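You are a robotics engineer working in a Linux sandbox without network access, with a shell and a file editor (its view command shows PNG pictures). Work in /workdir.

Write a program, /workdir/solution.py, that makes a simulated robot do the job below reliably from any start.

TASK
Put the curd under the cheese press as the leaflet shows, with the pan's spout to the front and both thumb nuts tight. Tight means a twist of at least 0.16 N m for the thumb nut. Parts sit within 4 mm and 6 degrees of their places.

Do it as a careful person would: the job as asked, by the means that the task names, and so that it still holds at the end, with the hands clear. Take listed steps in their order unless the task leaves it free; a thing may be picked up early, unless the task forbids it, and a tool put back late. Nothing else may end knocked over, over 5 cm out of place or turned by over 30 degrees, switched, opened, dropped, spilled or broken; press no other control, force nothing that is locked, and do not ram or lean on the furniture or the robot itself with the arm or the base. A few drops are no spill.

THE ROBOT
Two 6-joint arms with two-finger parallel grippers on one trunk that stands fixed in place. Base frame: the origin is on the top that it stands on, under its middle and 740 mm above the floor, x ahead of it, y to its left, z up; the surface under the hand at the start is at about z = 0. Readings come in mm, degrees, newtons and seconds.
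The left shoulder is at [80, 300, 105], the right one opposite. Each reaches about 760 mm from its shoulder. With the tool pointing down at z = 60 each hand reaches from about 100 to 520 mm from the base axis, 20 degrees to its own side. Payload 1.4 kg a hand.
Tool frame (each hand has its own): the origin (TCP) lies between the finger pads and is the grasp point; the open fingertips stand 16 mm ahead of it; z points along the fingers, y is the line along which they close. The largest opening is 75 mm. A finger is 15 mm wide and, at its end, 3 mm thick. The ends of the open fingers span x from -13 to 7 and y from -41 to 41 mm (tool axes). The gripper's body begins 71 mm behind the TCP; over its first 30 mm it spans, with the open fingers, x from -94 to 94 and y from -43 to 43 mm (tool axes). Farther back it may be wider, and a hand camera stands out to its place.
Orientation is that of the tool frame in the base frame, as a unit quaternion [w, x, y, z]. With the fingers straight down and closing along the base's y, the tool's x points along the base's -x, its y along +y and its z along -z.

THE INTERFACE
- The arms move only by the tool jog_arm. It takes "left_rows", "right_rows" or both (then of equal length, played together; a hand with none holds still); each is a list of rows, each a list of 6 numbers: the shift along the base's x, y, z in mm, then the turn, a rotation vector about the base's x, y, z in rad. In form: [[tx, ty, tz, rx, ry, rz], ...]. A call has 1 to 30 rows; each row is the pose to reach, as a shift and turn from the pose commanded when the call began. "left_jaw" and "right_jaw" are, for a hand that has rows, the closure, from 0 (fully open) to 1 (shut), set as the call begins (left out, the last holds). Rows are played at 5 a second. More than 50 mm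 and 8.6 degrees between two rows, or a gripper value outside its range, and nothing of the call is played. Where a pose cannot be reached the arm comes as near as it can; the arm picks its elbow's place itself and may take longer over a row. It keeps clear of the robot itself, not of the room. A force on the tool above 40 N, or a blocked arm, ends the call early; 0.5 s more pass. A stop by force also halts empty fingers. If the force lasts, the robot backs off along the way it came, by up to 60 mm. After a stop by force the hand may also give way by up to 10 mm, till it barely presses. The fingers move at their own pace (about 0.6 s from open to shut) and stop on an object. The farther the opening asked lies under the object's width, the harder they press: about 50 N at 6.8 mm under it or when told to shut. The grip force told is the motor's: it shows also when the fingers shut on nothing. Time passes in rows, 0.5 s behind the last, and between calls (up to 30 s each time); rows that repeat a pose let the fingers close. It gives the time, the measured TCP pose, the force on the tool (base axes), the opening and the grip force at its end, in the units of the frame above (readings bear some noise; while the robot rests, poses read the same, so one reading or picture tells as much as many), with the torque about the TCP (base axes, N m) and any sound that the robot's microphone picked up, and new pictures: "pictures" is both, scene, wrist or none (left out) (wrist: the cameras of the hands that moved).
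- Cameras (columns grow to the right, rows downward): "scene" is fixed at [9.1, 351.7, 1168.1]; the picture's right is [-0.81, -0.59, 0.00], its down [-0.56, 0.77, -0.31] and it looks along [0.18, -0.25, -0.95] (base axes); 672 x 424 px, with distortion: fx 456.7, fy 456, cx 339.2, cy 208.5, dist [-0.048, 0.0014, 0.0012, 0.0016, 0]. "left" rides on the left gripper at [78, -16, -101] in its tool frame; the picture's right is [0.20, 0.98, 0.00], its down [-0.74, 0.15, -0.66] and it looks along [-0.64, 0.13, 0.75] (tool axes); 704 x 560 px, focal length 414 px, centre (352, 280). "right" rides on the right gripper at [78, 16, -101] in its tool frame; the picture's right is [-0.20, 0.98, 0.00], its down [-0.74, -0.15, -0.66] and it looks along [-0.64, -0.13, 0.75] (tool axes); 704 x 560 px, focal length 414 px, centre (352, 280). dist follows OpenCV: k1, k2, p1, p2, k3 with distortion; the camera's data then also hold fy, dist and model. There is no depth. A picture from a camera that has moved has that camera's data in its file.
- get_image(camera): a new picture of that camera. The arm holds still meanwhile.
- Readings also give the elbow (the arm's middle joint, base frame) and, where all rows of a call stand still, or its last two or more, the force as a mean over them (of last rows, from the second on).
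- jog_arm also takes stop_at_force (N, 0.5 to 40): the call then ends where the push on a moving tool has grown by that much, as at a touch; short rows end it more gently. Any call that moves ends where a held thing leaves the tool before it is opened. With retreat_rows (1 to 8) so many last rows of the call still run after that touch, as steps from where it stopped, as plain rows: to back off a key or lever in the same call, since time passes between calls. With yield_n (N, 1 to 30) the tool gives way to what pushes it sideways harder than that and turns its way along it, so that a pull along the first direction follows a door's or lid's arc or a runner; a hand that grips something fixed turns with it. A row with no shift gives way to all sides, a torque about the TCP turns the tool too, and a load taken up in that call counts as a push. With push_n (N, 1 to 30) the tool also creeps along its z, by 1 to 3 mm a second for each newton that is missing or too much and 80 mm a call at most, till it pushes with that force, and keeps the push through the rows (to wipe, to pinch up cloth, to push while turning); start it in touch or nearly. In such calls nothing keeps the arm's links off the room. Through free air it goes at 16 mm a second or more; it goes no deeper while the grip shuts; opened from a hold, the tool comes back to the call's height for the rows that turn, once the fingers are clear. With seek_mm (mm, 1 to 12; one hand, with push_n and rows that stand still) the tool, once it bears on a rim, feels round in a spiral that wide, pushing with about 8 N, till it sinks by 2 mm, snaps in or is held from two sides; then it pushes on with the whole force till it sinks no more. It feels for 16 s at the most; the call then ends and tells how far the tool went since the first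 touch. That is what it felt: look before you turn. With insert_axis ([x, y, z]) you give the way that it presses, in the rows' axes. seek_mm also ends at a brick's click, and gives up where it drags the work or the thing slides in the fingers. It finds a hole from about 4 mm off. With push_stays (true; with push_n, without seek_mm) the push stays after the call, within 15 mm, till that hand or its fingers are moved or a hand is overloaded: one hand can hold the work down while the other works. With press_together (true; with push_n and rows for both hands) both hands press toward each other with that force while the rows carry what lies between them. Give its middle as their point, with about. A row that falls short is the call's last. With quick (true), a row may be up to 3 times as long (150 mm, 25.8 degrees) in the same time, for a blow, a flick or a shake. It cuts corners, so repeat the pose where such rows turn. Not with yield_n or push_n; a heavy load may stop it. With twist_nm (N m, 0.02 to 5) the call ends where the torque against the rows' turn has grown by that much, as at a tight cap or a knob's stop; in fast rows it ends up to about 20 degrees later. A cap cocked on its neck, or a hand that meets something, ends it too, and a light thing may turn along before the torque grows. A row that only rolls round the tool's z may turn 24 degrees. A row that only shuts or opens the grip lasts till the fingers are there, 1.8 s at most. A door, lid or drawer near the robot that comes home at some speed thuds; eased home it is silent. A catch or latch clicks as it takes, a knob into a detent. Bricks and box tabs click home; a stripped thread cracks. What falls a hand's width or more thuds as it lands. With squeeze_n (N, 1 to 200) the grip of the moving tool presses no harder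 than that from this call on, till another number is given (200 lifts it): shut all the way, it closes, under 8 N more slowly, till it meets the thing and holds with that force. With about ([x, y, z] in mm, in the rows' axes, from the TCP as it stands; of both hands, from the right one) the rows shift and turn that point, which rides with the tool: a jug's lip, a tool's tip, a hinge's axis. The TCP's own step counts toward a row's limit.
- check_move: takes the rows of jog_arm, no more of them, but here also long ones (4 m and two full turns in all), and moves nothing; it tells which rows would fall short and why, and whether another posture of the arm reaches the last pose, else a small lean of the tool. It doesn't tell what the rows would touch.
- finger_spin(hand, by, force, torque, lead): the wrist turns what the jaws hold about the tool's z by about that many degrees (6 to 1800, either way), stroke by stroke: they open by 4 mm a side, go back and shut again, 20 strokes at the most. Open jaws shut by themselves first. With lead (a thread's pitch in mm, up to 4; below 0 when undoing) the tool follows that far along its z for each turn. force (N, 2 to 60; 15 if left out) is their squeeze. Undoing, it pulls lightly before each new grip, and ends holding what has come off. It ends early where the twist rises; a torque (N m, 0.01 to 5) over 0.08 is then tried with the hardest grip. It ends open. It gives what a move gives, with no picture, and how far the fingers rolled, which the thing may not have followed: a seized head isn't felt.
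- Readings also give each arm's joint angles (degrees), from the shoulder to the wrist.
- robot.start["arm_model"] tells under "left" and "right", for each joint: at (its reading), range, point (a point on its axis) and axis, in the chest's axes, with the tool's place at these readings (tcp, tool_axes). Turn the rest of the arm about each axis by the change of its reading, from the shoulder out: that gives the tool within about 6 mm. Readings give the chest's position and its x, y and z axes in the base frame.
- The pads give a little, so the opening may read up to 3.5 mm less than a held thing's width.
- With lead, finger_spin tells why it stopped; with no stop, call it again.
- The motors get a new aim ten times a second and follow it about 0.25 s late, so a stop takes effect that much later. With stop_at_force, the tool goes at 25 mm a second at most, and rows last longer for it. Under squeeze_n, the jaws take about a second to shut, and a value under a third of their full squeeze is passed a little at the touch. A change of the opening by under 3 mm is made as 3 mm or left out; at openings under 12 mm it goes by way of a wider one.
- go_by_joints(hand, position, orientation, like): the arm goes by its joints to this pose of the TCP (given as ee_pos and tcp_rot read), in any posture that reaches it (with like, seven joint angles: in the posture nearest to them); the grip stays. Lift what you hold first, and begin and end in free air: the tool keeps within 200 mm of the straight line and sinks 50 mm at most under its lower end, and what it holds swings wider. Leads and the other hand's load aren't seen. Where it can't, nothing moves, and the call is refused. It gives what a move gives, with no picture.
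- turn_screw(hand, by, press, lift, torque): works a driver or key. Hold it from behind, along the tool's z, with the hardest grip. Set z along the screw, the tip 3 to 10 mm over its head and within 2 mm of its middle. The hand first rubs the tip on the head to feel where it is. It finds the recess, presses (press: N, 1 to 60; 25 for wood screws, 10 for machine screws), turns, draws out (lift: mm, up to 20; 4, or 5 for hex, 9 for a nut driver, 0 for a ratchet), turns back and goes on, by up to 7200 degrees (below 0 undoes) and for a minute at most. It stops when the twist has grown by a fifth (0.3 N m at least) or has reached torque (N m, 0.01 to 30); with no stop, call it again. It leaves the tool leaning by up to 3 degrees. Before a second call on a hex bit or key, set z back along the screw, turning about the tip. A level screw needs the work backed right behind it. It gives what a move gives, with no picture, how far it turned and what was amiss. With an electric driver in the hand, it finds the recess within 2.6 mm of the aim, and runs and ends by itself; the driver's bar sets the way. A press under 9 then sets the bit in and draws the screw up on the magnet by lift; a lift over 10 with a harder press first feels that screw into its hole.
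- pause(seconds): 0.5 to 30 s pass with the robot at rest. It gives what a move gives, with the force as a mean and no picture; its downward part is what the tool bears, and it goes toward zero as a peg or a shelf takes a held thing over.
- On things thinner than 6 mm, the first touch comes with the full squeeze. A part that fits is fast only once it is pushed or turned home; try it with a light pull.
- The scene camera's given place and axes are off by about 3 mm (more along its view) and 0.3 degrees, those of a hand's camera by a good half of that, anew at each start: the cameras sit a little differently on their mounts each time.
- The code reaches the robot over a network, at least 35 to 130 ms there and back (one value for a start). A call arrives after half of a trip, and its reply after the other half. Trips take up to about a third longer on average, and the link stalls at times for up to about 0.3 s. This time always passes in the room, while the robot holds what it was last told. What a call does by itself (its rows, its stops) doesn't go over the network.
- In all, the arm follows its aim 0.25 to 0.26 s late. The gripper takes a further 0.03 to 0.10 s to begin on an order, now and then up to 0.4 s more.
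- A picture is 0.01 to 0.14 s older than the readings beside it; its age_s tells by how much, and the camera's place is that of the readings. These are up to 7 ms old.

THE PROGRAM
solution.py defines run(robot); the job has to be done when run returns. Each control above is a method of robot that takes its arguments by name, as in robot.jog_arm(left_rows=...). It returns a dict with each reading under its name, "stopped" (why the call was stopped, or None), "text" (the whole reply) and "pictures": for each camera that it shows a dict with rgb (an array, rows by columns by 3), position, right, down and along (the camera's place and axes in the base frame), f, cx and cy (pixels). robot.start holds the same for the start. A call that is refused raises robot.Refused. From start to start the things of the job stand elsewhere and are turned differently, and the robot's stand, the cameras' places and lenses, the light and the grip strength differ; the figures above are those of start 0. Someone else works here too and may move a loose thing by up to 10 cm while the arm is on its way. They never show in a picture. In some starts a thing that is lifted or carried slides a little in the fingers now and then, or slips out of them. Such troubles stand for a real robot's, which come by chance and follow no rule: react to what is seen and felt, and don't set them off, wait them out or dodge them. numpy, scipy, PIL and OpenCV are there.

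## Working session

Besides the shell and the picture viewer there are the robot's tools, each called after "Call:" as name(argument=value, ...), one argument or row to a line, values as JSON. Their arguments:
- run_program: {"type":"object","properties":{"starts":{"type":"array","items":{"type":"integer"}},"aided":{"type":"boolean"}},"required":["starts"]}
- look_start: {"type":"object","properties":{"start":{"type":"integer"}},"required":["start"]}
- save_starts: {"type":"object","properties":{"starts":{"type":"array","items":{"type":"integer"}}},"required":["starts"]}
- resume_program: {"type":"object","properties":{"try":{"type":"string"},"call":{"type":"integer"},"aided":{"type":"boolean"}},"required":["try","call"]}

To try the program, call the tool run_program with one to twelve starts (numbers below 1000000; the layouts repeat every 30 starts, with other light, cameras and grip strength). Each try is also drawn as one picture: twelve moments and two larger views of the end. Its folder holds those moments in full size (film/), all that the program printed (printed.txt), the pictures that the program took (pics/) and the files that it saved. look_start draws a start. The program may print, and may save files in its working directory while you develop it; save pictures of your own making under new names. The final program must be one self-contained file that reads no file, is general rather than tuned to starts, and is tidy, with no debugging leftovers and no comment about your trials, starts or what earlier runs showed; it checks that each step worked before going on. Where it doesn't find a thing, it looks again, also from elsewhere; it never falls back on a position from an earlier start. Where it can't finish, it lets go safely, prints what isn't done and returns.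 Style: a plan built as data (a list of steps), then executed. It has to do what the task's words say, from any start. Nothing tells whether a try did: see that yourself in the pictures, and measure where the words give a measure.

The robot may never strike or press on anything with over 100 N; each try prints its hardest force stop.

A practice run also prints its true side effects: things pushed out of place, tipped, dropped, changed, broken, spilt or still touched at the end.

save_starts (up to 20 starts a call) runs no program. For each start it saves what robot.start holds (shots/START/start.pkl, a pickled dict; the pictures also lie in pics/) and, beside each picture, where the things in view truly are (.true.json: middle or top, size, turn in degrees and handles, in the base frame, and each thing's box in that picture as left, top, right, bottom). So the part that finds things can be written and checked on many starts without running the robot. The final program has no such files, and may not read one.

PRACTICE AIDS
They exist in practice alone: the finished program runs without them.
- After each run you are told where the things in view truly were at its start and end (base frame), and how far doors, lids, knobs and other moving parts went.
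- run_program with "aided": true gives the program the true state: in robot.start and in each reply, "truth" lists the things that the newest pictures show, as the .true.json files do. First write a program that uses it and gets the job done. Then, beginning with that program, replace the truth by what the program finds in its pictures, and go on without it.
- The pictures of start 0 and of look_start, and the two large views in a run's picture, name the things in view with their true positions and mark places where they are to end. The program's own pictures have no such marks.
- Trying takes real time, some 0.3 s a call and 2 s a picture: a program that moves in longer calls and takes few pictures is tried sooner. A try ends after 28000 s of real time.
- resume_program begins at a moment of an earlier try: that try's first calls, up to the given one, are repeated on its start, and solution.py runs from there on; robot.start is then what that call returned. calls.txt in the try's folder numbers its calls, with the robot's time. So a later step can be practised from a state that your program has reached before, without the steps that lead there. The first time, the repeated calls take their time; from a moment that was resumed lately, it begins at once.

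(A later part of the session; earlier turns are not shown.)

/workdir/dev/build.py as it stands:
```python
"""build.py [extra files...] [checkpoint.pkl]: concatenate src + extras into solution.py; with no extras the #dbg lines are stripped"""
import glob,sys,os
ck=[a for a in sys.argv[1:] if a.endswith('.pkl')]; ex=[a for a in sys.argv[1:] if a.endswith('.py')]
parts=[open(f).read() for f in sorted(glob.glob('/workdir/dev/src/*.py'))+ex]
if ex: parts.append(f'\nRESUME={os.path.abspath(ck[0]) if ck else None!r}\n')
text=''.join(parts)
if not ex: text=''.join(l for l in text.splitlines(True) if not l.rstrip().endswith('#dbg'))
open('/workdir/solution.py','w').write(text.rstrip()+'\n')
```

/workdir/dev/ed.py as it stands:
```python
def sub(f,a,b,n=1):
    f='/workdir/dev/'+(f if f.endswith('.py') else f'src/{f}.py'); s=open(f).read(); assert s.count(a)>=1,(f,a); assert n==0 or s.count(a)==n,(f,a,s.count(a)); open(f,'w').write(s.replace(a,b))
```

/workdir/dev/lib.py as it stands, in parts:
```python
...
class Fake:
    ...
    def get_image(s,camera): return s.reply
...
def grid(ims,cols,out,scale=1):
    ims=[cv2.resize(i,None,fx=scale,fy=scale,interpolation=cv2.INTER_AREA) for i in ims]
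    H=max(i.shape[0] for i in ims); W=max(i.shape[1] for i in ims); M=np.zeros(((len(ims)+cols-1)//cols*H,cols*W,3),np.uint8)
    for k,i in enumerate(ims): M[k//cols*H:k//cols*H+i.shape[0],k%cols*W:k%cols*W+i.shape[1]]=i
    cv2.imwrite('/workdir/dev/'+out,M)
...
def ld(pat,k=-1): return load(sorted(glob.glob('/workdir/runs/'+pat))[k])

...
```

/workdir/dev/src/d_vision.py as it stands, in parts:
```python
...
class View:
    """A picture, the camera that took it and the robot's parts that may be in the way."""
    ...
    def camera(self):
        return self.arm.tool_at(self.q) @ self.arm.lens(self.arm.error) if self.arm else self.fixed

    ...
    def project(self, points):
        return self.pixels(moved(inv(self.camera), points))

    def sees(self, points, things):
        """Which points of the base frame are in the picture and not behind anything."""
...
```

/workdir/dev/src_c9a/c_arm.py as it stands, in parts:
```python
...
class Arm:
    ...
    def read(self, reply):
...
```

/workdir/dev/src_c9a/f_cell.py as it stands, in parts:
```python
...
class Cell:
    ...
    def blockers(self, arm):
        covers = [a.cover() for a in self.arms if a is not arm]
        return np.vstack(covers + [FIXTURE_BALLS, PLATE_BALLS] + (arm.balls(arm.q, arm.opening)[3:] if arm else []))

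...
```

Call:
resume_program(
  try="040_start1023",
  call=59,
)

```text
start 1023: the program crashed; ended at 301 s after 61 calls; force stops 0; side effects: press tray is still touched; picture: runs/041_start1023/film.png
truly, at the start (base frame, mm): whey pan middle [253.0, 329.0, 10.0], turned -100.0 degrees; curd mould middle [239.0, -318.0, 41.0], turned -176.0 degrees; wooden follower middle [507.0, -274.0, 32.0], turned -11.0 degrees; cross bar middle [440.0, 175.0, 10.0], turned -69.0 degrees; coil spring middle [401.0, -5.0, 15.0], turned 36.0 degrees; coil spring middle [132.0, -31.0, 15.0], turned -33.0 degrees; thumb nut middle [155.0, 480.0, 7.0], turned 72.0 degrees; leaflet middle [636.0, 117.0, 133.0], turned -82.0 degrees
truly, at the end (base frame, mm): whey pan middle [288.0, 80.0, 59.0], turned -90.0 degrees; curd mould middle [239.0, -318.0, 41.0], turned -176.0 degrees; wooden follower middle [507.0, -274.0, 32.0], turned -11.0 degrees; cross bar middle [440.0, 175.0, 10.0], turned -69.0 degrees; coil spring middle [401.0, -5.0, 15.0], turned 36.0 degrees; coil spring middle [132.0, -31.0, 15.0], turned -33.0 degrees; thumb nut middle [155.0, 480.0, 7.0], turned 72.0 degrees; thumb nut middle [301.0, 443.0, 7.0], turned 149.0 degrees; leaflet middle [636.0, 117.0, 133.0], turned -82.0 degrees
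                                                                                                                                                                                                                                                                                                                                                                                                                                                                                                                                                                                                                                                                                                                                                                                                                                                                                                                                                                                                                                                                                                                                                                                                                                                                                                                                                                                                                                                                         
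Traceback (most recent call last):
  File "solution.py", line 2097, in run
    if not carry_out(w,step):
           ~~~~~~~~~^^^^^^^^
  File "solution.py", line 2023, in carry_out
    step.action(builder, *step.arguments)
    ~~~~~~~~~~~^^^^^^^^^^^^^^^^^^^^^^^^^^
  File "solution.py", line 1882, in mount
    eyes = self.present(arm, seat, mouth)
  File "solution.py", line 1736, in present
    return self.watch(self.other(arm), arm, part, mouth @ shift(z=4), tools)
           ~~~~~~~~~~^^^^^^^^^^^^^^^^^^^^^^^^^^^^^^^^^^^^^^^^^^^^^^^^^^^^^^^
  File "solution.py", line 1721, in watch
    posture = self.viewpoint(helper, part, moved(poses, part.body), keep_out, sight)
  File "solution.py", line 1370, in viewpoint
    picture, blockers = self.first_pictures[arm.hand], self.blockers(arm)
                        ~~~~~~~~~~~~~~~~~~~^^^^^^^^^^
KeyError: 'right'
```

```bash
cd /workdir/dev; cut -c1-200 ../runs/041_start1023/printed.txt | head -40; cat > e4.py <<'EOF'
from ed import sub
sub('f_cell','self.robot, self.first_pictures = robot, robot.start["pictures"]','self.robot, self.pictures = robot, dict(robot.start["pictures"])')
sub('f_cell','''        picture = self.robot.get_image(camera=name)["pictures"][name]
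        return View(picture, arm, self.blockers(arm))''','''        self.pictures[name] = self.robot.get_image(camera=name)["pictures"][name]
        return View(self.pictures[name], arm, self.blockers(arm))''')
sub('g_watch','self.first_pictures[arm.hand]','self.pictures[arm.hand]')
EOF
PYTHONPATH=. python e4.py; grep -l first_pictures *.py; python build.py x_log.py x_drop.py
```

```text
STEP find the press and its parts 0 0 0 0
   found leaflet 0 0.74 0.92 [637.7  117.11   2.07   0.13] 0
   found mould 0 0.75 0.93 [ 240.48 -316.5    -0.53   -0.  ] 0
   found bar 0 0.84 0.94 [441.7  175.73   0.38   0.37] 0
   found follower 0 0.87 0.87 [ 508.18 -273.01    0.9     0.  ] 0
   found pan 0 0.59 0.62 [339.08 333.05   1.23  -0.16] 0
      stances 0.68 [0.67 0.62 0.34 0.32] [338.67 331.87   3.62  -0.17] 0
      stances 0.68 [0.92 0.92 0.92 0.92 0.92 0.92] [337.76 331.46  10.41  -0.16] 8
   leans pan 0.88 [337.71 331.62  10.73  -0.16] 8
   found nut 0 0.91 0.96 [157.9  482.12  -0.29   0.  ] 0
   found nut 0 0.86 0.88 [303.21 444.29  -0.34   0.  ] 0
   found spring 0 0.65 0.95 [133.64 -29.07  -0.    -0.  ] 0
   found spring 0 0.51 0.97 [402.75  -4.19  -0.08   0.  ] 0
STEP set the pan on the base, its spout to the front 0 240 42 48
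   pick pan left 0.64 tilt 0 [56.5 22.  24. ] [337.71 331.62  10.73  -0.16] 8
   look 0.81 [-0.54  0.47 -0.97  0.61 -0.14 -0.01]
   look 0.76 [-0.28 -0.21  0.14  0.47 -0.21  0.06]
   look 0.69 [-0.22 -0.23  0.28  0.02 -0.31 -0.07]
   grip 2.5 [-1.6  -0.    0.68 -0.14  0.02 -0.17] [0.3 0.8 0.7]
   hold [0.81 0.73] [-0.39 -0.93 -1.73 -0.93 -0.7   0.39]
   hold [0.91 0.78] [0.91 1.16 1.01 0.88 0.09 0.  ]
                                                                                                                                                                                                        
Traceback (most recent call last):
  File "solution.py", line 2097, in run
    if not carry_out(w,step):
           ~~~~~~~~~^^^^^^^^
  File "solution.py", line 2023, in carry_out
    step.action(builder, *step.arguments)
    ~~~~~~~~~~~^^^^^^^^^^^^^^^^^^^^^^^^^^
  File "solution.py", line 1882, in mount
    eyes = self.present(arm, seat, mouth)
  File "solution.py", line 1736, in present
    return self.watch(self.other(arm), arm, part, mouth @ shift(z=4), tools)
           ~~~~~~~~~~^^^^^^^^^^^^^^^^^^^^^^^^^^^^^^^^^^^^^^^^^^^^^^^^^^^^^^^
  File "solution.py", line 1721, in watch
    posture = self.viewpoint(helper, part, moved(poses, part.body), keep_out, sight)
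e4.py
final_040.py
t60.py
t68.py
```

Call:
run_program(
  starts=[63,64,65,66],
)

```text
start 63: the program ran to its end; ended at 750 s after 340 calls; force stops 0; side effects: none; picture: runs/042_start63/film.png
truly, at the start (base frame, mm): whey pan middle [253.0, 329.0, 10.0], turned -100.0 degrees; curd mould middle [239.0, -318.0, 41.0], turned -176.0 degrees; wooden follower middle [507.0, -274.0, 32.0], turned -11.0 degrees; cross bar middle [440.0, 175.0, 10.0], turned -69.0 degrees; coil spring middle [401.0, -5.0, 15.0], turned 36.0 degrees; coil spring middle [132.0, -31.0, 15.0], turned -33.0 degrees; thumb nut middle [155.0, 480.0, 7.0], turned 72.0 degrees; leaflet middle [636.0, 117.0, 133.0], turned -82.0 degrees
truly, at the end (base frame, mm): whey pan middle [282.0, 81.0, 32.0], turned -90.0 degrees; curd mould middle [295.0, 81.0, 67.0], turned -21.0 degrees; wooden follower middle [207.0, -131.0, 27.0], turned -164.0 degrees; cross bar middle [440.0, 175.0, 10.0], turned -69.0 degrees; coil spring middle [401.0, -5.0, 15.0], turned 36.0 degrees; coil spring middle [125.0, -37.0, 15.0], turned -30.0 degrees; thumb nut middle [155.0, 480.0, 7.0], turned 72.0 degrees; thumb nut middle [299.0, 442.0, 7.0], turned 150.0 degrees

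start 64: the program ran to its end; ended at 1338 s after 888 calls; force stops 0; side effects: none; picture: runs/042_start64/film.png
truly, at the start (base frame, mm): whey pan middle [240.0, 330.0, 10.0], turned -121.0 degrees; curd mould middle [218.0, -179.0, 41.0], turned 84.0 degrees; wooden follower middle [497.0, -308.0, 32.0], turned -139.0 degrees; cross bar middle [452.0, 353.0, 10.0], turned -87.0 degrees; coil spring middle [392.0, -85.0, 15.0], turned 28.0 degrees; coil spring middle [356.0, 54.0, 15.0], turned 96.0 degrees; thumb nut middle [132.0, 489.0, 7.0], turned 117.0 degrees; thumb nut middle [256.0, 503.0, 7.0], turned 110.0 degrees; leaflet middle [596.0, 22.0, 133.0], turned -92.0 degrees
truly, at the end (base frame, mm): whey pan middle [231.0, 80.0, 32.0], turned -90.0 degrees; curd mould middle [243.0, 79.0, 67.0], turned 113.0 degrees; wooden follower middle [244.0, 80.0, 113.0], turned -37.0 degrees; cross bar middle [245.0, 79.0, 141.0], turned 90.0 degrees; coil spring middle [358.0, 145.0, 9.0], turned 76.0 degrees; coil spring middle [244.0, -15.0, 165.0], turned 126.0 degrees; thumb nut middle [131.0, 489.0, 7.0], turned 119.0 degrees

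start 65: the program ran to its end; ended at 603 s after 261 calls; force stops 0; side effects: none; picture: runs/042_start65/film.png
truly, at the start (base frame, mm): whey pan middle [247.0, 109.0, 10.0], turned 172.0 degrees; curd mould middle [314.0, -378.0, 41.0], turned 115.0 degrees; wooden follower middle [458.0, -354.0, 32.0], turned 98.0 degrees; cross bar middle [291.0, 376.0, 10.0], turned -164.0 degrees; coil spring middle [259.0, -269.0, 15.0], turned 35.0 degrees; coil spring middle [203.0, -372.0, 15.0], turned -9.0 degrees; thumb nut middle [381.0, 250.0, 7.0], turned 111.0 degrees; thumb nut middle [325.0, 237.0, 7.0], turned 73.0 degrees; leaflet middle [538.0, -59.0, 133.0], turned -91.0 degrees
truly, at the end (base frame, mm): whey pan middle [283.0, -120.0, 32.0], turned -90.0 degrees; curd mould middle [238.0, 115.0, 45.0], turned -170.0 degrees; wooden follower middle [458.0, -354.0, 32.0], turned 98.0 degrees; cross bar middle [291.0, 376.0, 10.0], turned -164.0 degrees; coil spring middle [259.0, -269.0, 15.0], turned 35.0 degrees; coil spring middle [203.0, -372.0, 15.0], turned -9.0 degrees; thumb nut middle [381.0, 250.0, 7.0], turned 111.0 degrees; thumb nut middle [325.0, 237.0, 7.0], turned 73.0 degrees; leaflet middle [542.0, -58.0, 133.0], turned -90.0 degrees

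start 66: the program ran to its end; ended at 1919 s after 811 calls; force stops 0; side effects: none; picture: runs/042_start66/film.png
truly, at the start (base frame, mm): whey pan middle [353.0, 225.0, 10.0], turned 9.0 degrees; curd mould middle [434.0, -288.0, 41.0], turned -105.0 degrees; wooden follower middle [213.0, -244.0, 32.0], turned -39.0 degrees; cross bar middle [489.0, 145.0, 10.0], turned 81.0 degrees; coil spring middle [173.0, -57.0, 15.0], turned -180.0 degrees; coil spring middle [317.0, -327.0, 15.0], turned -124.0 degrees; thumb nut middle [139.0, 234.0, 7.0], turned 90.0 degrees; leaflet middle [649.0, -7.0, 133.0], turned -90.0 degrees
truly, at the end (base frame, mm): whey pan middle [281.0, -20.0, 32.0], turned -90.0 degrees; curd mould middle [293.0, -20.0, 67.0], turned -159.0 degrees; wooden follower middle [294.0, -20.0, 113.0], turned 18.0 degrees; cross bar middle [295.0, -20.0, 141.0], turned -90.0 degrees; coil spring middle [360.0, -122.0, 37.0], turned -150.0 degrees; coil spring middle [295.0, -115.0, 166.0], turned -65.0 degrees; thumb nut middle [137.0, 234.0, 7.0], turned 90.0 degrees; thumb nut middle [291.0, 384.0, 7.0], turned 131.0 degrees
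```

```bash
cd /workdir/runs; cat > ../dev/drops.sh <<'EOF'
#!/bin/bash
# after each drop: what was found of that kind and what went wrong
for d in /workdir/runs/$1*; do echo "== $d"; python - $d <<'PY'
import sys,re
kind=None; last=None
for l in open(sys.argv[1]+'/printed.txt').read().split('\n'):
    w=l.split()
    if not w: continue
    if w[0]=='DROP': kind=w[1]
    if w[0]=='LOST': kind=None
    show = w[0] in('DROP','LOST','NOT','ALL','Traceback','relay') or 'Error' in w[0] or (w[0]=='Trouble' and 'purpose' not in l) or (w[0] in('found','leans','pick') and w[1]==kind) or (w[0]=='stances' and last==kind)
    if w[0] in('found','pick'): last=w[1]
    if w[0]=='sits': kind=None if kind and kind[:3] in l and 0 else kind
    if show: print(re.sub(r'while trying to [^:]*','',re.sub(r'(\d)\.\d+(?=[ \]])',lambda m:m.group(0)[:4],re.sub(r' +',' ',l)))[:150])
PY
done
EOF
chmod +x ../dev/drops.sh; ../dev/drops.sh 042
```

```text
== /workdir/runs/042_start63
DROP pan on nut [351.86 466.9 32. 1.56] rel [ 53.86 386.36] 57
 found pan 0 0.68 0.68 [354.84 464.84 -0. 1.61] 0
 stances 0.68 [0.69 0.62 0.33 0.3 ] [354.78 464.83 0.04 1.6 ] 0
 stances 0.68 [0.86 0.86 0.86 0.82 0.82 0.81] [350.12 464.46 6.8 1.61] 7
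 leans pan 0.86 [350.18 464.42 6.6 1.61] 7
 pick pan left 0.8 tilt 10 [56.5 23.74 23.85] [350.18 464.42 6.6 1.61] 7
DROP mould on spring [151.03 -11.2 53.2 2.62] rel [-145.72 -92.27] 144
 found mould 0 0.59 0.31 [174.98 18.51 0.05 0. ] 0
 stances 0.33 [0.32] [180.09 15.51 -0.29 0. ] 0
 stances 0.33 [0.93 0.92 0.92 0.92 0.92 0.43] [158.81 -3.61 14.48 0. ] 21
 leans mould 0.92 [158.79 -3.5 14.43 0. ] 21
 pick mould left 0.99 tilt 10 [29.53 31.99 82.85] [158.79 -3.5 14.43 0. ] 21
DROP follower on press [223.33 -55.63 43.83 2.35] rel [ -73.31 -136.51] 232
 found follower 0 0.62 0.15 [ 214.93 -120.5 0.03 0. ] 0
 stances 0.16 [0.17] [ 214.39 -124.99 0.08 0. ] 0
 stances 0.16 [0.31 0.3 0.3 0.3 0.29 0.28] [ 212.89 -115.3 26.4 0. ] 10
 pick follower left 0.96 tilt 20 [-0.89 3.3 48.4 ] [ 214.05 -123.44 0.07 0. ] 0
 stances 0.15 [0.16] [ 211.16 -127.24 -0.39 -0. ] 0
 stances 0.15 [0.32 0.27 0.25 0.25 0.24 0.24] [ 212.02 -114.57 31.54 0. ] 29
Trouble : the follower is not where it was.
 found follower 0 0.62 0.17 [ 210.31 -122.24 -0.01 -0. ] 0
 stances 0.18 [0.17] [ 213.49 -125.53 -0.15 -0. ] 0
 stances 0.18 [0.31 0.31 0.3 0.29 0.29 0.28] [ 212.17 -114.82 28.39 -0. ] 5
 pick follower left 0.95 tilt 25 [-1.09 4.08 48.06] [ 210.35 -122.35 -0.06 -0. ] 0
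 stances 0.18 [0.18] [ 212.84 -128.59 -0.73 0. ] 0
 stances 0.18 [0.35 0.33 0.28 0.28 0.25 0.23] [ 212.93 -116.5 30.66 0. ] 35
Trouble : the follower is not where it was.
 found follower 0 0.62 0.14 [ 214.39 -119.77 0.12 0. ] 0
 stances 0.16 [0.16] [ 215.25 -125.21 -0. -0. ] 0
 stances 0.16 [0.31 0.3 0.29 0.29 0.29 0.27] [ 213.29 -115.26 25.86 0. ] 6
 pick follower right 0.96 tilt 25 [-2.99 -2.99 48.06] [ 214.94 -119.09 0.11 -0. ] 0
 stances 0.13 [0.13] [ 217.76 -106.89 -0.25 0. ] 0
 stances 0.13 [0.29 0.28 0.25 0.24 0.23 0.2 ] [ 199.72 -113.72 0.2 0. ] 28
Trouble : the follower is not where it was.
NOT DONE lay the follower on the curd
== /workdir/runs/042_start64
DROP pan on spring [388.46 87.1 53.34 0.8 ] rel [143.55 11.35] 56
 found pan 0 0.53 0.46 [393.92 80.72 0.7 0.8 ] 0
 stances 0.49 [0.49 0.47 0.35 0.32] [394.06 80.77 1.23 0.81] 0
 stances 0.49 [0.79 0.79 0.78 0.78 0.78 0.78] [389.85 80.66 16.09 0.77] 16
 leans pan 0.77 [389.95 80.79 15.31 0.77] 16
 pick pan left 0.56 tilt 10 [56.5 23.74 23.85] [389.95 80.79 15.31 0.77] 16
DROP mould on nut [120.81 466.42 31.66 -2.62] rel [-123.74 390.93] 157
 found mould 0 0.69 0.34 [119.32 460.04 -0.05 -0. ] 0
 stances 0.32 [0.56] [109.3 443.18 0.1 -0. ] 0
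 stances 0.32 [0.92 0.91 0.9 0.89 0.89 0.88] [119.43 458.74 5.63 0. ] 12
 leans mould 0.89 [119.09 457.76 4.61 0. ] 12
 pick mould left 0.93 tilt 20 [43.5 -3.42 82.4 ] [119.09 457.76 4.61 0. ] 12
DROP follower on spring [381.25 -81.77 52.59 1.3 ] rel [ 136.17 -157.51] 244
 found follower 0 0.87 0.63 [386.93 -96.16 0.78 0. ] 0
 stances 0.62 [0.63] [386.59 -95.65 1.01 -0. ] 0
 stances 0.62 [0.63 0.62 0.62 0.62 0.62 0.62] [386.81 -95.55 2.3 0. ] 2
 pick follower left 0.95 tilt 20 [-1.71 2.96 48.4 ] [386.59 -95.63 1.17 -0. ] 0
DROP bar on nut [132.78 509.53 29.06 1.3 ] rel [-111.74 434.02] 328
 found bar 0 0.77 0.81 [139.41 521.43 0.07 1.39] 0
 pick bar left 0.14 tilt 25 [-0. 40.23 20.06] [139.41 521.43 0.07 1.39] 0
 stances 0.4 [0.66] [157.54 517.44 4. 1.4 ] 1
 stances 0.66 [0.76 0.76 0.64 0.61 0.6 0.59] [130.71 521.36 24.78 1.4 ] 11
 pick bar left 0.36 tilt 25 [-0. 4.23 20.06] [130.71 521.36 24.78 1.4 ] 11
Trouble : the bar is not where it was.
 pick bar left 0.36 tilt 25 [-0. -4.23 20.06] [118.47 518.8 29.2 1.4 ] 12
 stances 0.57 [0.62] [143.96 515.99 23.48 1.4 ] 1
 stances 0.57 [1. 1. 1. 0.72 0.59 0.52] [137.1 517.05 12.35 1.39] 13
 relay 0.05 0.48 [276.09 336.91 0. -2.13]
 pick bar left 0.52 tilt 10 [ 0. -48.26 20.85] [137.1 517.05 12.35 1.39] 13
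 pick bar left 0.48 tilt 30 [-0. -5. 19.66] [275.82 335.56 0. -2.14] 0
DROP spring on press [312.27 141.06 100.29 1.04] rel [67.4 65.39] 485
 found spring 0 0.61 0.94 [352.31 46.28 -0. 0. ] 0
 found spring 0 0.4 0.78 [374.91 137.73 7.9 2.93] 90
 pick spring left 0.7 tilt 25 [ 0. 4.23 26.06] [352.31 46.28 -0. 0. ] 0
Trouble : there is no way to grip the spring.
 found spring 0 0.42 0.73 [374.11 138.45 8.04 2.93] 90
 stances 0.76 [0.69 0.58 0.57 0.52 0.5 0.38] [375.69 137.8 8.02 2.92] 90
Trouble : there is no way to grip the spring.
 found spring 0 0.43 0.76 [373.45 138.38 8.04 2.93] 90
Trouble : there is no way to grip the spring.
 found spring 0 0.41 0.74 [374.34 138.53 8. 2.93] 90
 stances 0.71 [0.62 0.61 0.55 0.55 0.46 0.41] [375.42 138.12 7.99 2.92] 90
Trouble : there is no way to grip the spring.
NOT DONE put the left spring on
== /workdir/runs/042_start65
DROP pan on press [387.95 -93.13 59.2 -1.57] rel [92.31 27.42] 59
 found pan 0 0.31 0.08 [237.74 567.74 -0.03 1.57] 0
 stances 0.08 [0.08 0.08 0.08 0.08] [237.82 567.72 -0.02 1.58] 0
 stances 0.08 [0.14 0.14 0.12 0.1 0.09 0.09] [234.75 560.18 18.75 -3.14] 13
 found pan 0 0.28 0.09 [559.13 210.43 0.02 1.58] 0
 stances 0.09 [0.09 0.08 0.08 0.02] [557.24 210.39 0.06 1.58] 0
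 stances 0.09 [0.09 0.09 0.09 0.08 0.08 0.08] [557.27 210.39 8.94 1.58] 3
 found pan 0 0.22 0.07 [ 531.14 -328.18 -0.01 -1.55] 0
 stances 0.09 [0.08 0.07 0.06 0.05] [ 516.99 -326.97 -0.3 -1.58] 0
 stances 0.09 [0.11 0.1 0.1 0.1 0.1 0.1 ] [ 529.36 -331.57 22.99 -1.55] 17
 found pan 22.0 0.37 0.35 [389.46 -96.66 21.94 1.41] 0
 stances 0.35 [0.41 0.35 0.32 0.3 ] [384.7 -95.78 22.61 -1.64] 0
 stances 0.35 [0.82 0.81 0.81 0.8 0.79 0.78] [380.04 -95.25 21.2 -1.64] 19
 leans pan 0.81 [379.27 -95.12 21.58 -1.64] 20
 pick pan right 0.72 tilt 25 [56.5 -4.23 23.06] [379.27 -95.12 21.58 -1.64] 20
DROP mould on press [224.94 8.98 43.81 2.09] rel [-71.12 128.84] 154
 found mould 0 0.41 0.17 [239.74 115.07 0.27 -0. ] 0
 stances 0.15 [0.16] [239.78 115.45 0.51 0. ] 0
 stances 0.15 [0.23 0.22 0.22 0.21 0.2 0.2 ] [247.69 117.16 9.31 0.01] 15
 pick mould left 1.0 tilt 20 [-39.38 -18.79 82.4 ] [240.09 115.81 0.47 0. ] 0
 stances 0.14 [0.16] [227.14 111.51 -0.88 -0. ] 0
 stances 0.14 [0.26 0.24 0.24 0.23 0.22 0.2 ] [251.35 113.79 4.06 -0. ] 16
Trouble : the mould is not where it was.
 found mould 0 0.42 0.17 [240.18 115.25 0.28 -0. ] 0
 stances 0.18 [0.17] [239.87 115.54 0.65 0. ] 0
 stances 0.18 [0.21 0.21 0.21 0.2 0.2 0.19] [240.52 114.47 8.3 0. ] 2
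 pick mould right 1.0 tilt 20 [-42.9 7.95 82.4 ] [240.45 115.96 0.41 0. ] 0
 stances 0.14 [0.14] [222.97 111.29 -0.4 0. ] 0
 stances 0.14 [0.25 0.25 0.24 0.19 0.17 0.17] [249.39 102. 11.18 -0. ] 26
Trouble : the mould is not where it was.
 found mould 0 0.42 0.17 [239.75 115.27 0.26 -0. ] 0
 stances 0.16 [0.15] [239.15 115.52 0.37 0. ] 0
 stances 0.16 [0.23 0.22 0.22 0.21 0.21 0.2 ] [247.42 115.4 9.62 -0. ] 15
 pick mould left 1.0 tilt 25 [-39.79 -18.09 82.06] [239.64 115.71 0.48 0. ] 0
 stances 0.16 [0.14] [224.44 114.73 0.15 -0. ] 0
 stances 0.16 [0.27 0.26 0.25 0.22 0.2 0.2 ] [250.69 118.26 9.38 -0. ] 19
Trouble : the mould is not where it was.
NOT DONE stand the mould with the curd in the pan
== /workdir/runs/042_start66
DROP pan on press [322.94 -17.01 53.26 0.27] rel [27.95 3.69] 57
 found pan 0 0.15 0.14 [443.17 0.68 -0.02 0.24] 0
 stances 0.15 [0.15 0.14 0.14 0.14] [448.9 9.15 0.17 -1.3 ] 0
 stances 0.15 [0.29 0.29 0.27 0.26 0.24 0.23] [433.32 12.46 40.67 -2.87] 11
 found pan 0 0.13 0.05 [ 315.34 -215.5 0.17 1.58] 0
 stances 0.05 [0.17 0.16 0.16 0.15] [ 314.55 -203.01 0.46 -1.56] 0
 stances 0.05 [0.16 0.16 0.14 0.13 0.13 0.13] [ 315.59 -203.51 2.11 -1.57] 4
 found pan 0 0.08 0.39 [334.29 -32.31 0.24 -1.3 ] 0
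 stances 0.44 [0.47 0.47 0.44 0.37] [328.76 -13.3 0.51 1.85] 0
 stances 0.44 [0.82 0.82 0.82 0.82 0.82 0.82] [321.9 -15.25 27.59 0.27] 3
 leans pan 0.81 [321.91 -15.29 27.65 0.27] 3
 pick pan left 0.8 tilt 10 [56.5 23.74 23.85] [321.91 -15.29 27.65 0.27] 3
DROP mould on spring [ 299.31 -309.85 51.74 -1.04] rel [ 3.28 -289.06] 145
 found mould 0 0.69 0.38 [ 280.11 -295.44 -0.09 0. ] 0
 stances 0.38 [0.36] [ 278.43 -293.75 0.15 0. ] 0
 stances 0.38 [0.9 0.9 0.89 0.89 0.53 0.46] [ 303.46 -312.88 17.56 0. ] 24
 leans mould 0.89 [ 303.56 -313.09 17.86 0. ] 24
 pick mould left 1.0 tilt 25 [-43.5 4.23 82.06] [ 303.56 -313.09 17.86 0. ] 24
DROP follower on nut [170.01 244.66 31.93 2.35] rel [-124.03 265.91] 233
 found follower 0 0.84 0.38 [166.43 244.32 0.36 -0. ] 0
 stances 0.36 [0.37] [166.47 244.17 0.65 -0. ] 0
 stances 0.36 [0.85 0.85 0.85 0.85 0.85 0.85] [164.93 243.75 11.17 -0. ] 15
 leans follower 0.85 [164.93 243.75 11.29 -0. ] 15
 pick follower right 0.95 tilt 35 [-1.48 -5.54 47.19] [164.93 243.75 11.29 -0. ] 15
 relay 0.09 0.37 [470.78 263.86 0. 2.88]
 LOST [431.63 319.44 33.81 3.11] time: 733.8 343
Trouble : the bar has slipped out of the fingers.
 relay 0.11 0.37 [456.47 285.8 0. 1.44]
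DROP spring on press [ 359.68 -123.11 91.02 0.52] rel [ 64.32 -102.55] 453
 found spring 0 0.7 0.91 [ 328.03 -337.42 -0.01 0. ] 0
 found spring 0 0.02 0.0 [70.03 0.01 -0. 0. ] 0
 stances 0.0 [0. 0. 0. 0. 0. 0.] [72.69 1.1 0. 0. ] 0
 found spring 0 -0.0 0.0 [ 718. -670. 0. 0.] 0
 stances 0.0 [0. 0. 0. 0. 0. 0.] [ 720.62 -668.91 0. 0. ] 0
 found spring 0 -0.0 0.0 [718. 668. 0. 0.] 0
 stances 0.0 [0. 0. 0. 0. 0. 0.] [720.62 669.09 0. 0. ] 0
 found spring 22.0 0.02 0.03 [162.97 248.86 22. 0. ] 0
 stances 0.03 [0.03 0.01 0.01 0.01 0.01 0. ] [164.23 251.61 22. 0. ] 0
 stances 0.03 [0.03 0.01 0.01 0.01 0.01 0.01] [164.34 251.62 26. 0. ] 1
 found spring 22.0 0.0 0.05 [284.45 328.12 22.01 -0. ] 0
 stances 0.05 [0.05 0.03 0.03 0.01 0. 0. ] [286.45 329.29 21.98 0. ] 0
 stances 0.05 [0.05 0.04 0.04 0.04 0.04 0.03] [276.74 318.71 34.33 0.84] 90
 found spring 22.0 -0.0 0.0 [718. 324. 22. 0.] 0
 stances 0.0 [0. 0. 0. 0. 0. 0.] [720.62 325.09 22. 0. ] 0
 stances 0.0 [0. 0. 0. 0. 0. 0.] [720.62 325.09 26. 0. ] 0
 pick spring right 0.8 tilt 30 [-5. 0. 25.66] [ 328.03 -337.42 -0.01 0. ] 0
 found spring 0 0.07 0.03 [314.34 379.83 -0. -0. ] 0
 stances 0.03 [0.06 0.05 0.03 0.03 0.02 0.02] [333.86 377.11 7.98 2.93] 90
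 found spring 0 0.02 0.0 [86. 42. 0. 0.] 0
 stances 0.0 [0. 0. 0. 0. 0. 0.] [88.62 43.09 -0. 0. ] 0
 found spring 0 0.01 0.0 [ 92. -80. 0. 0.] 0
 stances 0.0 [0. 0. 0. 0. 0. 0.] [ 94.62 -78.91 0. 0. ] 0
 found spring 22.0 0.18 0.04 [315.89 381.36 22. 0. ] 0
 stances 0.04 [0.04 0.03 0.03 0.03 0.02 0.02] [313.47 368.09 30. 1.26] 90
 stances 0.04 [0.05 0.04 0.04 0.03 0.03 0.02] [318.77 380.76 25.97 -0. ] 0
 found spring 22.0 0.09 0.0 [88. 46. 22. 0.] 0
 stances 0.0 [0. 0. 0. 0. 0. 0.] [89.84 18.9 23.66 -0.01] 0
 stances 0.0 [0. 0. 0. 0. 0. 0.] [90.3 24.65 37.03 0.02] 8
 found spring 22.0 0.05 0.0 [307.86 406.12 22. 0. ] 0
 stances 0.0 [0.02 0.01 0. 0. 0. 0. ] [308.75 391.44 30. 1.47] 90
 stances 0.0 [0.02 0.01 0.01 0. 0. 0. ] [308.73 391.2 33.97 1.47] 90
Trouble : the spring was not found.
 found spring 0 0.05 0.0 [710. 208. 0. 0.] 0
 stances 0.0 [0. 0. 0. 0. 0. 0.] [712.62 209.09 0. 0. ] 0
 found spring 0 0.02 0.0 [69.56 1.74 0. -0. ] 0
 stances 0.0 [0. 0. 0. 0. 0. 0.] [72. 2.7 0. -0. ] 0
 found spring 0 0.01 0.0 [ -12. -522. 0. 0.] 0
 stances 0.0 [0. 0. 0. 0. 0. 0.] [ -9.38 -520.91 0. 0. ] 0
 found spring 22.0 0.03 0.06 [301.07 364.6 22. 0. ] 0
 stances 0.08 [0.12 0.03 0.03 0.03 0.01 0.01] [303.74 366.04 22.01 0. ] 0
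 stances 0.08 [0.12 0.03 0.03 0.01 0.01 0.01] [303.55 365.72 25.82 0. ] 0
 found spring 22.0 0.01 0.0 [163.75 248.24 22. 0. ] 0
 stances 0.0 [0. 0. 0. 0. 0. 0.] [166.12 249.58 22. 0. ] 0
 stances 0.0 [0. 0. 0. 0. 0. 0.] [166.12 249.58 26. 0. ] 0
 found spring 22.0 0.0 0.0 [670. 668. 22. 0.] 0
 stances 0.0 [0. 0. 0. 0. 0. 0.] [672.62 669.09 22. 0. ] 0
 stances 0.0 [0. 0. 0. 0. 0. 0.] [672.62 669.09 26. 0. ] 0
 found spring 0 0.06 0.03 [312.49 380.43 -0. -0. ] 0
 stances 0.04 [0.06 0.05 0.04 0.04 0.04 0.04] [303.79 371.15 8. 0.84] 90
 found spring 0 0.04 0.3 [ 381.16 -114.13 0.02 -0. ] 0
 stances 0.35 [0.34 0.26 0.25 0.2 0.19 0.18] [ 381.48 -114.07 -0.02 -0. ] 0
 found spring 0 0.01 0.0 [ 92. -78. 0. 0.] 0
 stances 0.0 [0. 0. 0. 0. 0. 0.] [ 94.62 -76.91 0. 0. ] 0
 found spring 22.0 0.18 0.04 [315.85 380.75 22. 0. ] 0
 stances 0.04 [0.05 0.05 0.03 0.03 0.02 0.02] [313.45 367.26 30. 1.26] 90
 stances 0.04 [0.04 0.03 0.03 0.03 0.03 0.02] [316.95 366.27 34.11 1.47] 90
 found spring 22.0 0.07 0.0 [88. 48. 22. 0.] 0
 stances 0.0 [0. 0. 0. 0. 0. 0.] [85.15 22.24 23.01 0.01] 0
 stances 0.0 [0. 0. 0. 0. 0. 0.] [93.98 26.49 37.4 -0.01] 4
 found spring 22.0 0.06 0.0 [ 453.95 -659.95 22. 0. ] 0
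 stances 0.0 [0. 0. 0. 0. 0. 0.] [ 456.49 -658.75 21.99 0. ] 0
 stances 0.0 [0. 0. 0. 0. 0. 0.] [ 456.64 -658.77 26. -0. ] 0
Trouble : the spring was not found.
 found spring 0 0.07 0.0 [710. 210. 0. 0.] 0
 stances 0.0 [0. 0. 0. 0. 0. 0.] [712.62 211.09 0. 0. ] 0
 found spring 0 0.03 0.0 [70. 0. 0. 0.] 0
 stances 0.0 [0. 0. 0. 0. 0. 0.] [72.62 1.09 0. 0. ] 0
 found spring 0 -0.0 0.0 [718. 330. 0. 0.] 0
 stances 0.0 [0. 0. 0. 0. 0. 0.] [720.62 331.09 0. 0. ] 0
 found spring 22.0 0.02 0.0 [704. 210. 22. 0.] 0
 stances 0.0 [0. 0. 0. 0. 0. 0.] [706.62 211.09 22. 0. ] 0
 stances 0.0 [0. 0. 0. 0. 0. 0.] [706.62 211.09 26. 0. ] 0
 found spring 22.0 0.01 0.0 [151.92 266.1 22. 0. ] 0
 stances 0.0 [0.02 0.01 0.01 0.01 0. 0. ] [169.2 264.47 30. 2.93] 90
 stances 0.0 [0.01 0.01 0.01 0.01 0.01 0. ] [163.53 255.2 34.5 2.31] 90
 found spring 22.0 0.01 0.01 [304.83 368.55 22. 0. ] 0
 stances 0.01 [0.03 0.03 0.03 0.03 0.01 0.01] [292.98 365.49 29.98 0.21] 90
 stances 0.01 [0.04 0.03 0.03 0.01 0.01 0.01] [310.85 354.39 33.53 1.89] 90
 found spring 0 0.03 0.0 [311.85 375.15 -0. 0. ] 0
 stances 0.04 [0.06 0.05 0.04 0.04 0.03 0.03] [314.84 378.33 -0.01 0. ] 0
 found spring 0 0.02 0.33 [ 380.64 -115.15 0.01 -0. ] 0
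 stances 0.39 [0.4 0.23 0.22 0.18 0.17 0.15] [ 380.89 -114.97 -0.01 -0. ] 0
 found spring 0 0.0 0.0 [ 92. -76. 0. 0.] 0
 stances 0.0 [0. 0. 0. 0. 0. 0.] [ 94.62 -74.91 -0. 0. ] 0
 found spring 22.0 0.17 0.08 [316.25 379.84 22. -0. ] 0
 stances 0.09 [0.04 0.04 0.04 0.03 0.02 0.02] [319.49 379.88 22. -0. ] 0
 stances 0.09 [0.06 0.04 0.04 0.03 0.03 0.03] [319.49 379.82 25.96 -0. ] 1
 found spring 22.0 0.07 0.0 [88. 48. 22. 0.] 0
 stances 0.0 [0. 0. 0. 0. 0. 0.] [90.69 19.25 22.02 0.04] 0
 stances 0.0 [0. 0. 0. 0. 0. 0.] [88.39 25.15 36.42 0.02] 2
 found spring 22.0 0.06 0.0 [307.76 404.13 22. 0. ] 0
 stances 0.01 [0.02 0.01 0.01 0. 0. 0. ] [321.54 395.97 30. 2.51] 90
 stances 0.01 [0.02 0. 0. 0. 0. 0. ] [321.66 396. 34.03 2.51] 90
Trouble : the spring was not found.
 found spring 0 0.09 0.0 [710. 208. 0. 0.] 0
 stances 0.0 [0. 0. 0. 0. 0. 0.] [712.62 209.09 0. 0. ] 0
 found spring 0 0.02 0.0 [70. 0. 0. 0.] 0
 stances 0.0 [0. 0. 0. 0. 0. 0.] [72.62 1.09 0. 0. ] 0
 found spring 0 -0.0 0.0 [ 94. -72. 0. 0.] 0
 stances 0.0 [0. 0. 0. 0. 0. 0.] [ 96.62 -70.91 0. 0. ] 0
 found spring 22.0 0.02 0.0 [163.93 248.15 22. 0. ] 0
 stances 0.0 [0. 0. 0. 0. 0. 0.] [166.35 249.54 22. 0. ] 0
 stances 0.0 [0. 0. 0. 0. 0. 0.] [165.84 249.64 26.05 0. ] 0
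 found spring 22.0 0.02 0.01 [307.66 372.36 22. 0. ] 0
 stances 0.01 [0.03 0.03 0.01 0.01 0.01 0.01] [302.82 360.38 30.01 1.05] 90
 stances 0.01 [0.03 0.01 0.01 0.01 0. 0. ] [300.18 361.99 33.77 0.84] 90
 found spring 22.0 0.0 0.0 [706. 210. 22. 0.] 0
 stances 0.0 [0. 0. 0. 0. 0. 0.] [708.62 211.09 22. 0. ] 0
 stances 0.0 [0. 0. 0. 0. 0. 0.] [716.25 185.56 37.61 -0.05] 11
 found spring 0 0.05 0.02 [312.34 380.38 -0. -0. ] 0
 stances 0.03 [0.04 0.03 0.03 0.03 0.02 0.02] [310.81 367.33 8.01 1.47] 90
 found spring 0 0.04 0.32 [ 380.16 -113.96 -0.06 0. ] 0
 stances 0.38 [0.37 0.25 0.24 0.19 0.19 0.19] [ 380.28 -113.68 -0.15 0. ] 0
 found spring 0 0.01 0.0 [ 92. -78. 0. 0.] 0
 stances 0.0 [0. 0. 0. 0. 0. 0.] [ 94.62 -76.91 0. 0. ] 0
 found spring 22.0 0.16 0.03 [315.77 382.46 22. 0. ] 0
 stances 0.03 [0.04 0.04 0.03 0.02 0.01 0.01] [313.24 368.63 30. 1.26] 90
 stances 0.03 [0.04 0.04 0.03 0.03 0.02 0.02] [313.66 368.5 33.96 1.26] 90
 found spring 22.0 0.07 0.0 [150. 214. 22. 0.] 0
 stances 0.0 [0. 0. 0. 0. 0. 0.] [152.62 215.09 22. 0. ] 0
 stances 0.0 [0. 0. 0. 0. 0. 0.] [152.62 215.09 26. 0. ] 0
 found spring 22.0 0.06 0.0 [88. 48. 22. 0.] 0
 stances 0.0 [0. 0. 0. 0. 0. 0.] [87.95 22.1 24.8 -0.02] 0
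 stances 0.0 [0. 0. 0. 0. 0. 0.] [92.18 24.8 35.25 0.02] 0
Trouble : the spring was not found.
NOT DONE put the left spring on
```

```bash
cd /workdir/dev; cat > t80.py <<'EOF'
from lib import *
out=[]
for s,p in ((63,(207,-131,27)),(65,(238,115,45)),(64,(370,140,9)),(66,(360,-122,37))):
    w,V=ld(f'042_start{s}/sweep*',-1 if s!=66 else -2)
    p=np.array([p],float); V=[v for v in V if v.arm and v.sees(p,[t for t in w.things if t.place or t is w.press])[0]]
    V.sort(key=lambda v:norm(v.camera[:3,3]-p))
    for v in (V+V)[:3]:
        u=v.project(p)[0].astype(int); im=np.pad(v.rgb[...,::-1],((110,110),(110,110),(0,0)))[u[1]:u[1]+220,u[0]:u[0]+220]
        out.append(cv2.resize(im,None,fx=1.4,fy=1.4))
grid([out[3*r+c] for c in range(3) for r in range(4)],4,'v.png')
EOF
python t80.py
```

```text
Traceback (most recent call last):
  File "/workdir/dev/t80.py", line 4, in <module>
    w,V=ld(f'042_start{s}/sweep*',-1 if s!=66 else -2)
        ~~^^^^^^^^^^^^^^^^^^^^^^^^^^^^^^^^^^^^^^^^^^^^
  File "/workdir/dev/lib.py", line 56, in ld
    def ld(pat,k=-1): return load(sorted(glob.glob('/workdir/runs/'+pat))[k])
                             ~~~~^^^^^^^^^^^^^^^^^^^^^^^^^^^^^^^^^^^^^^^^^^^^
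  File "<string>", line 32, in load
  File "<string>", line 28, in persistent_load
KeyError: 'Saboteur'
```

View /workdir/dev/v.png

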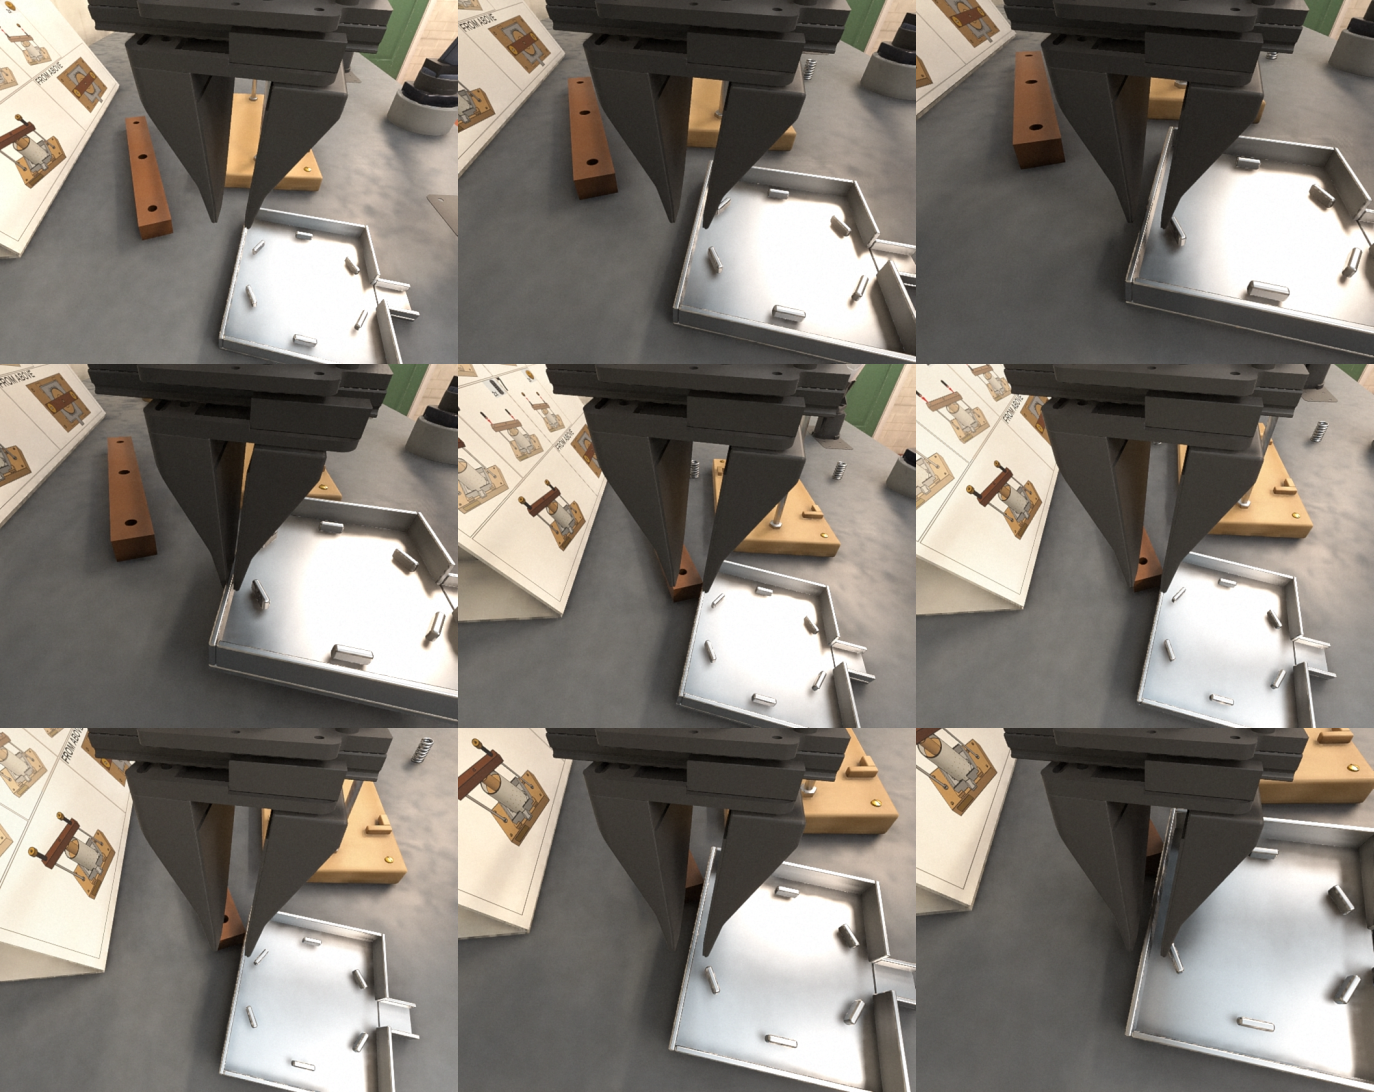

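```bash
cd /workdir/dev; echo "Saboteur=Builder" >> lib.py; python t80.py && echo ok
```

```text
ok
```

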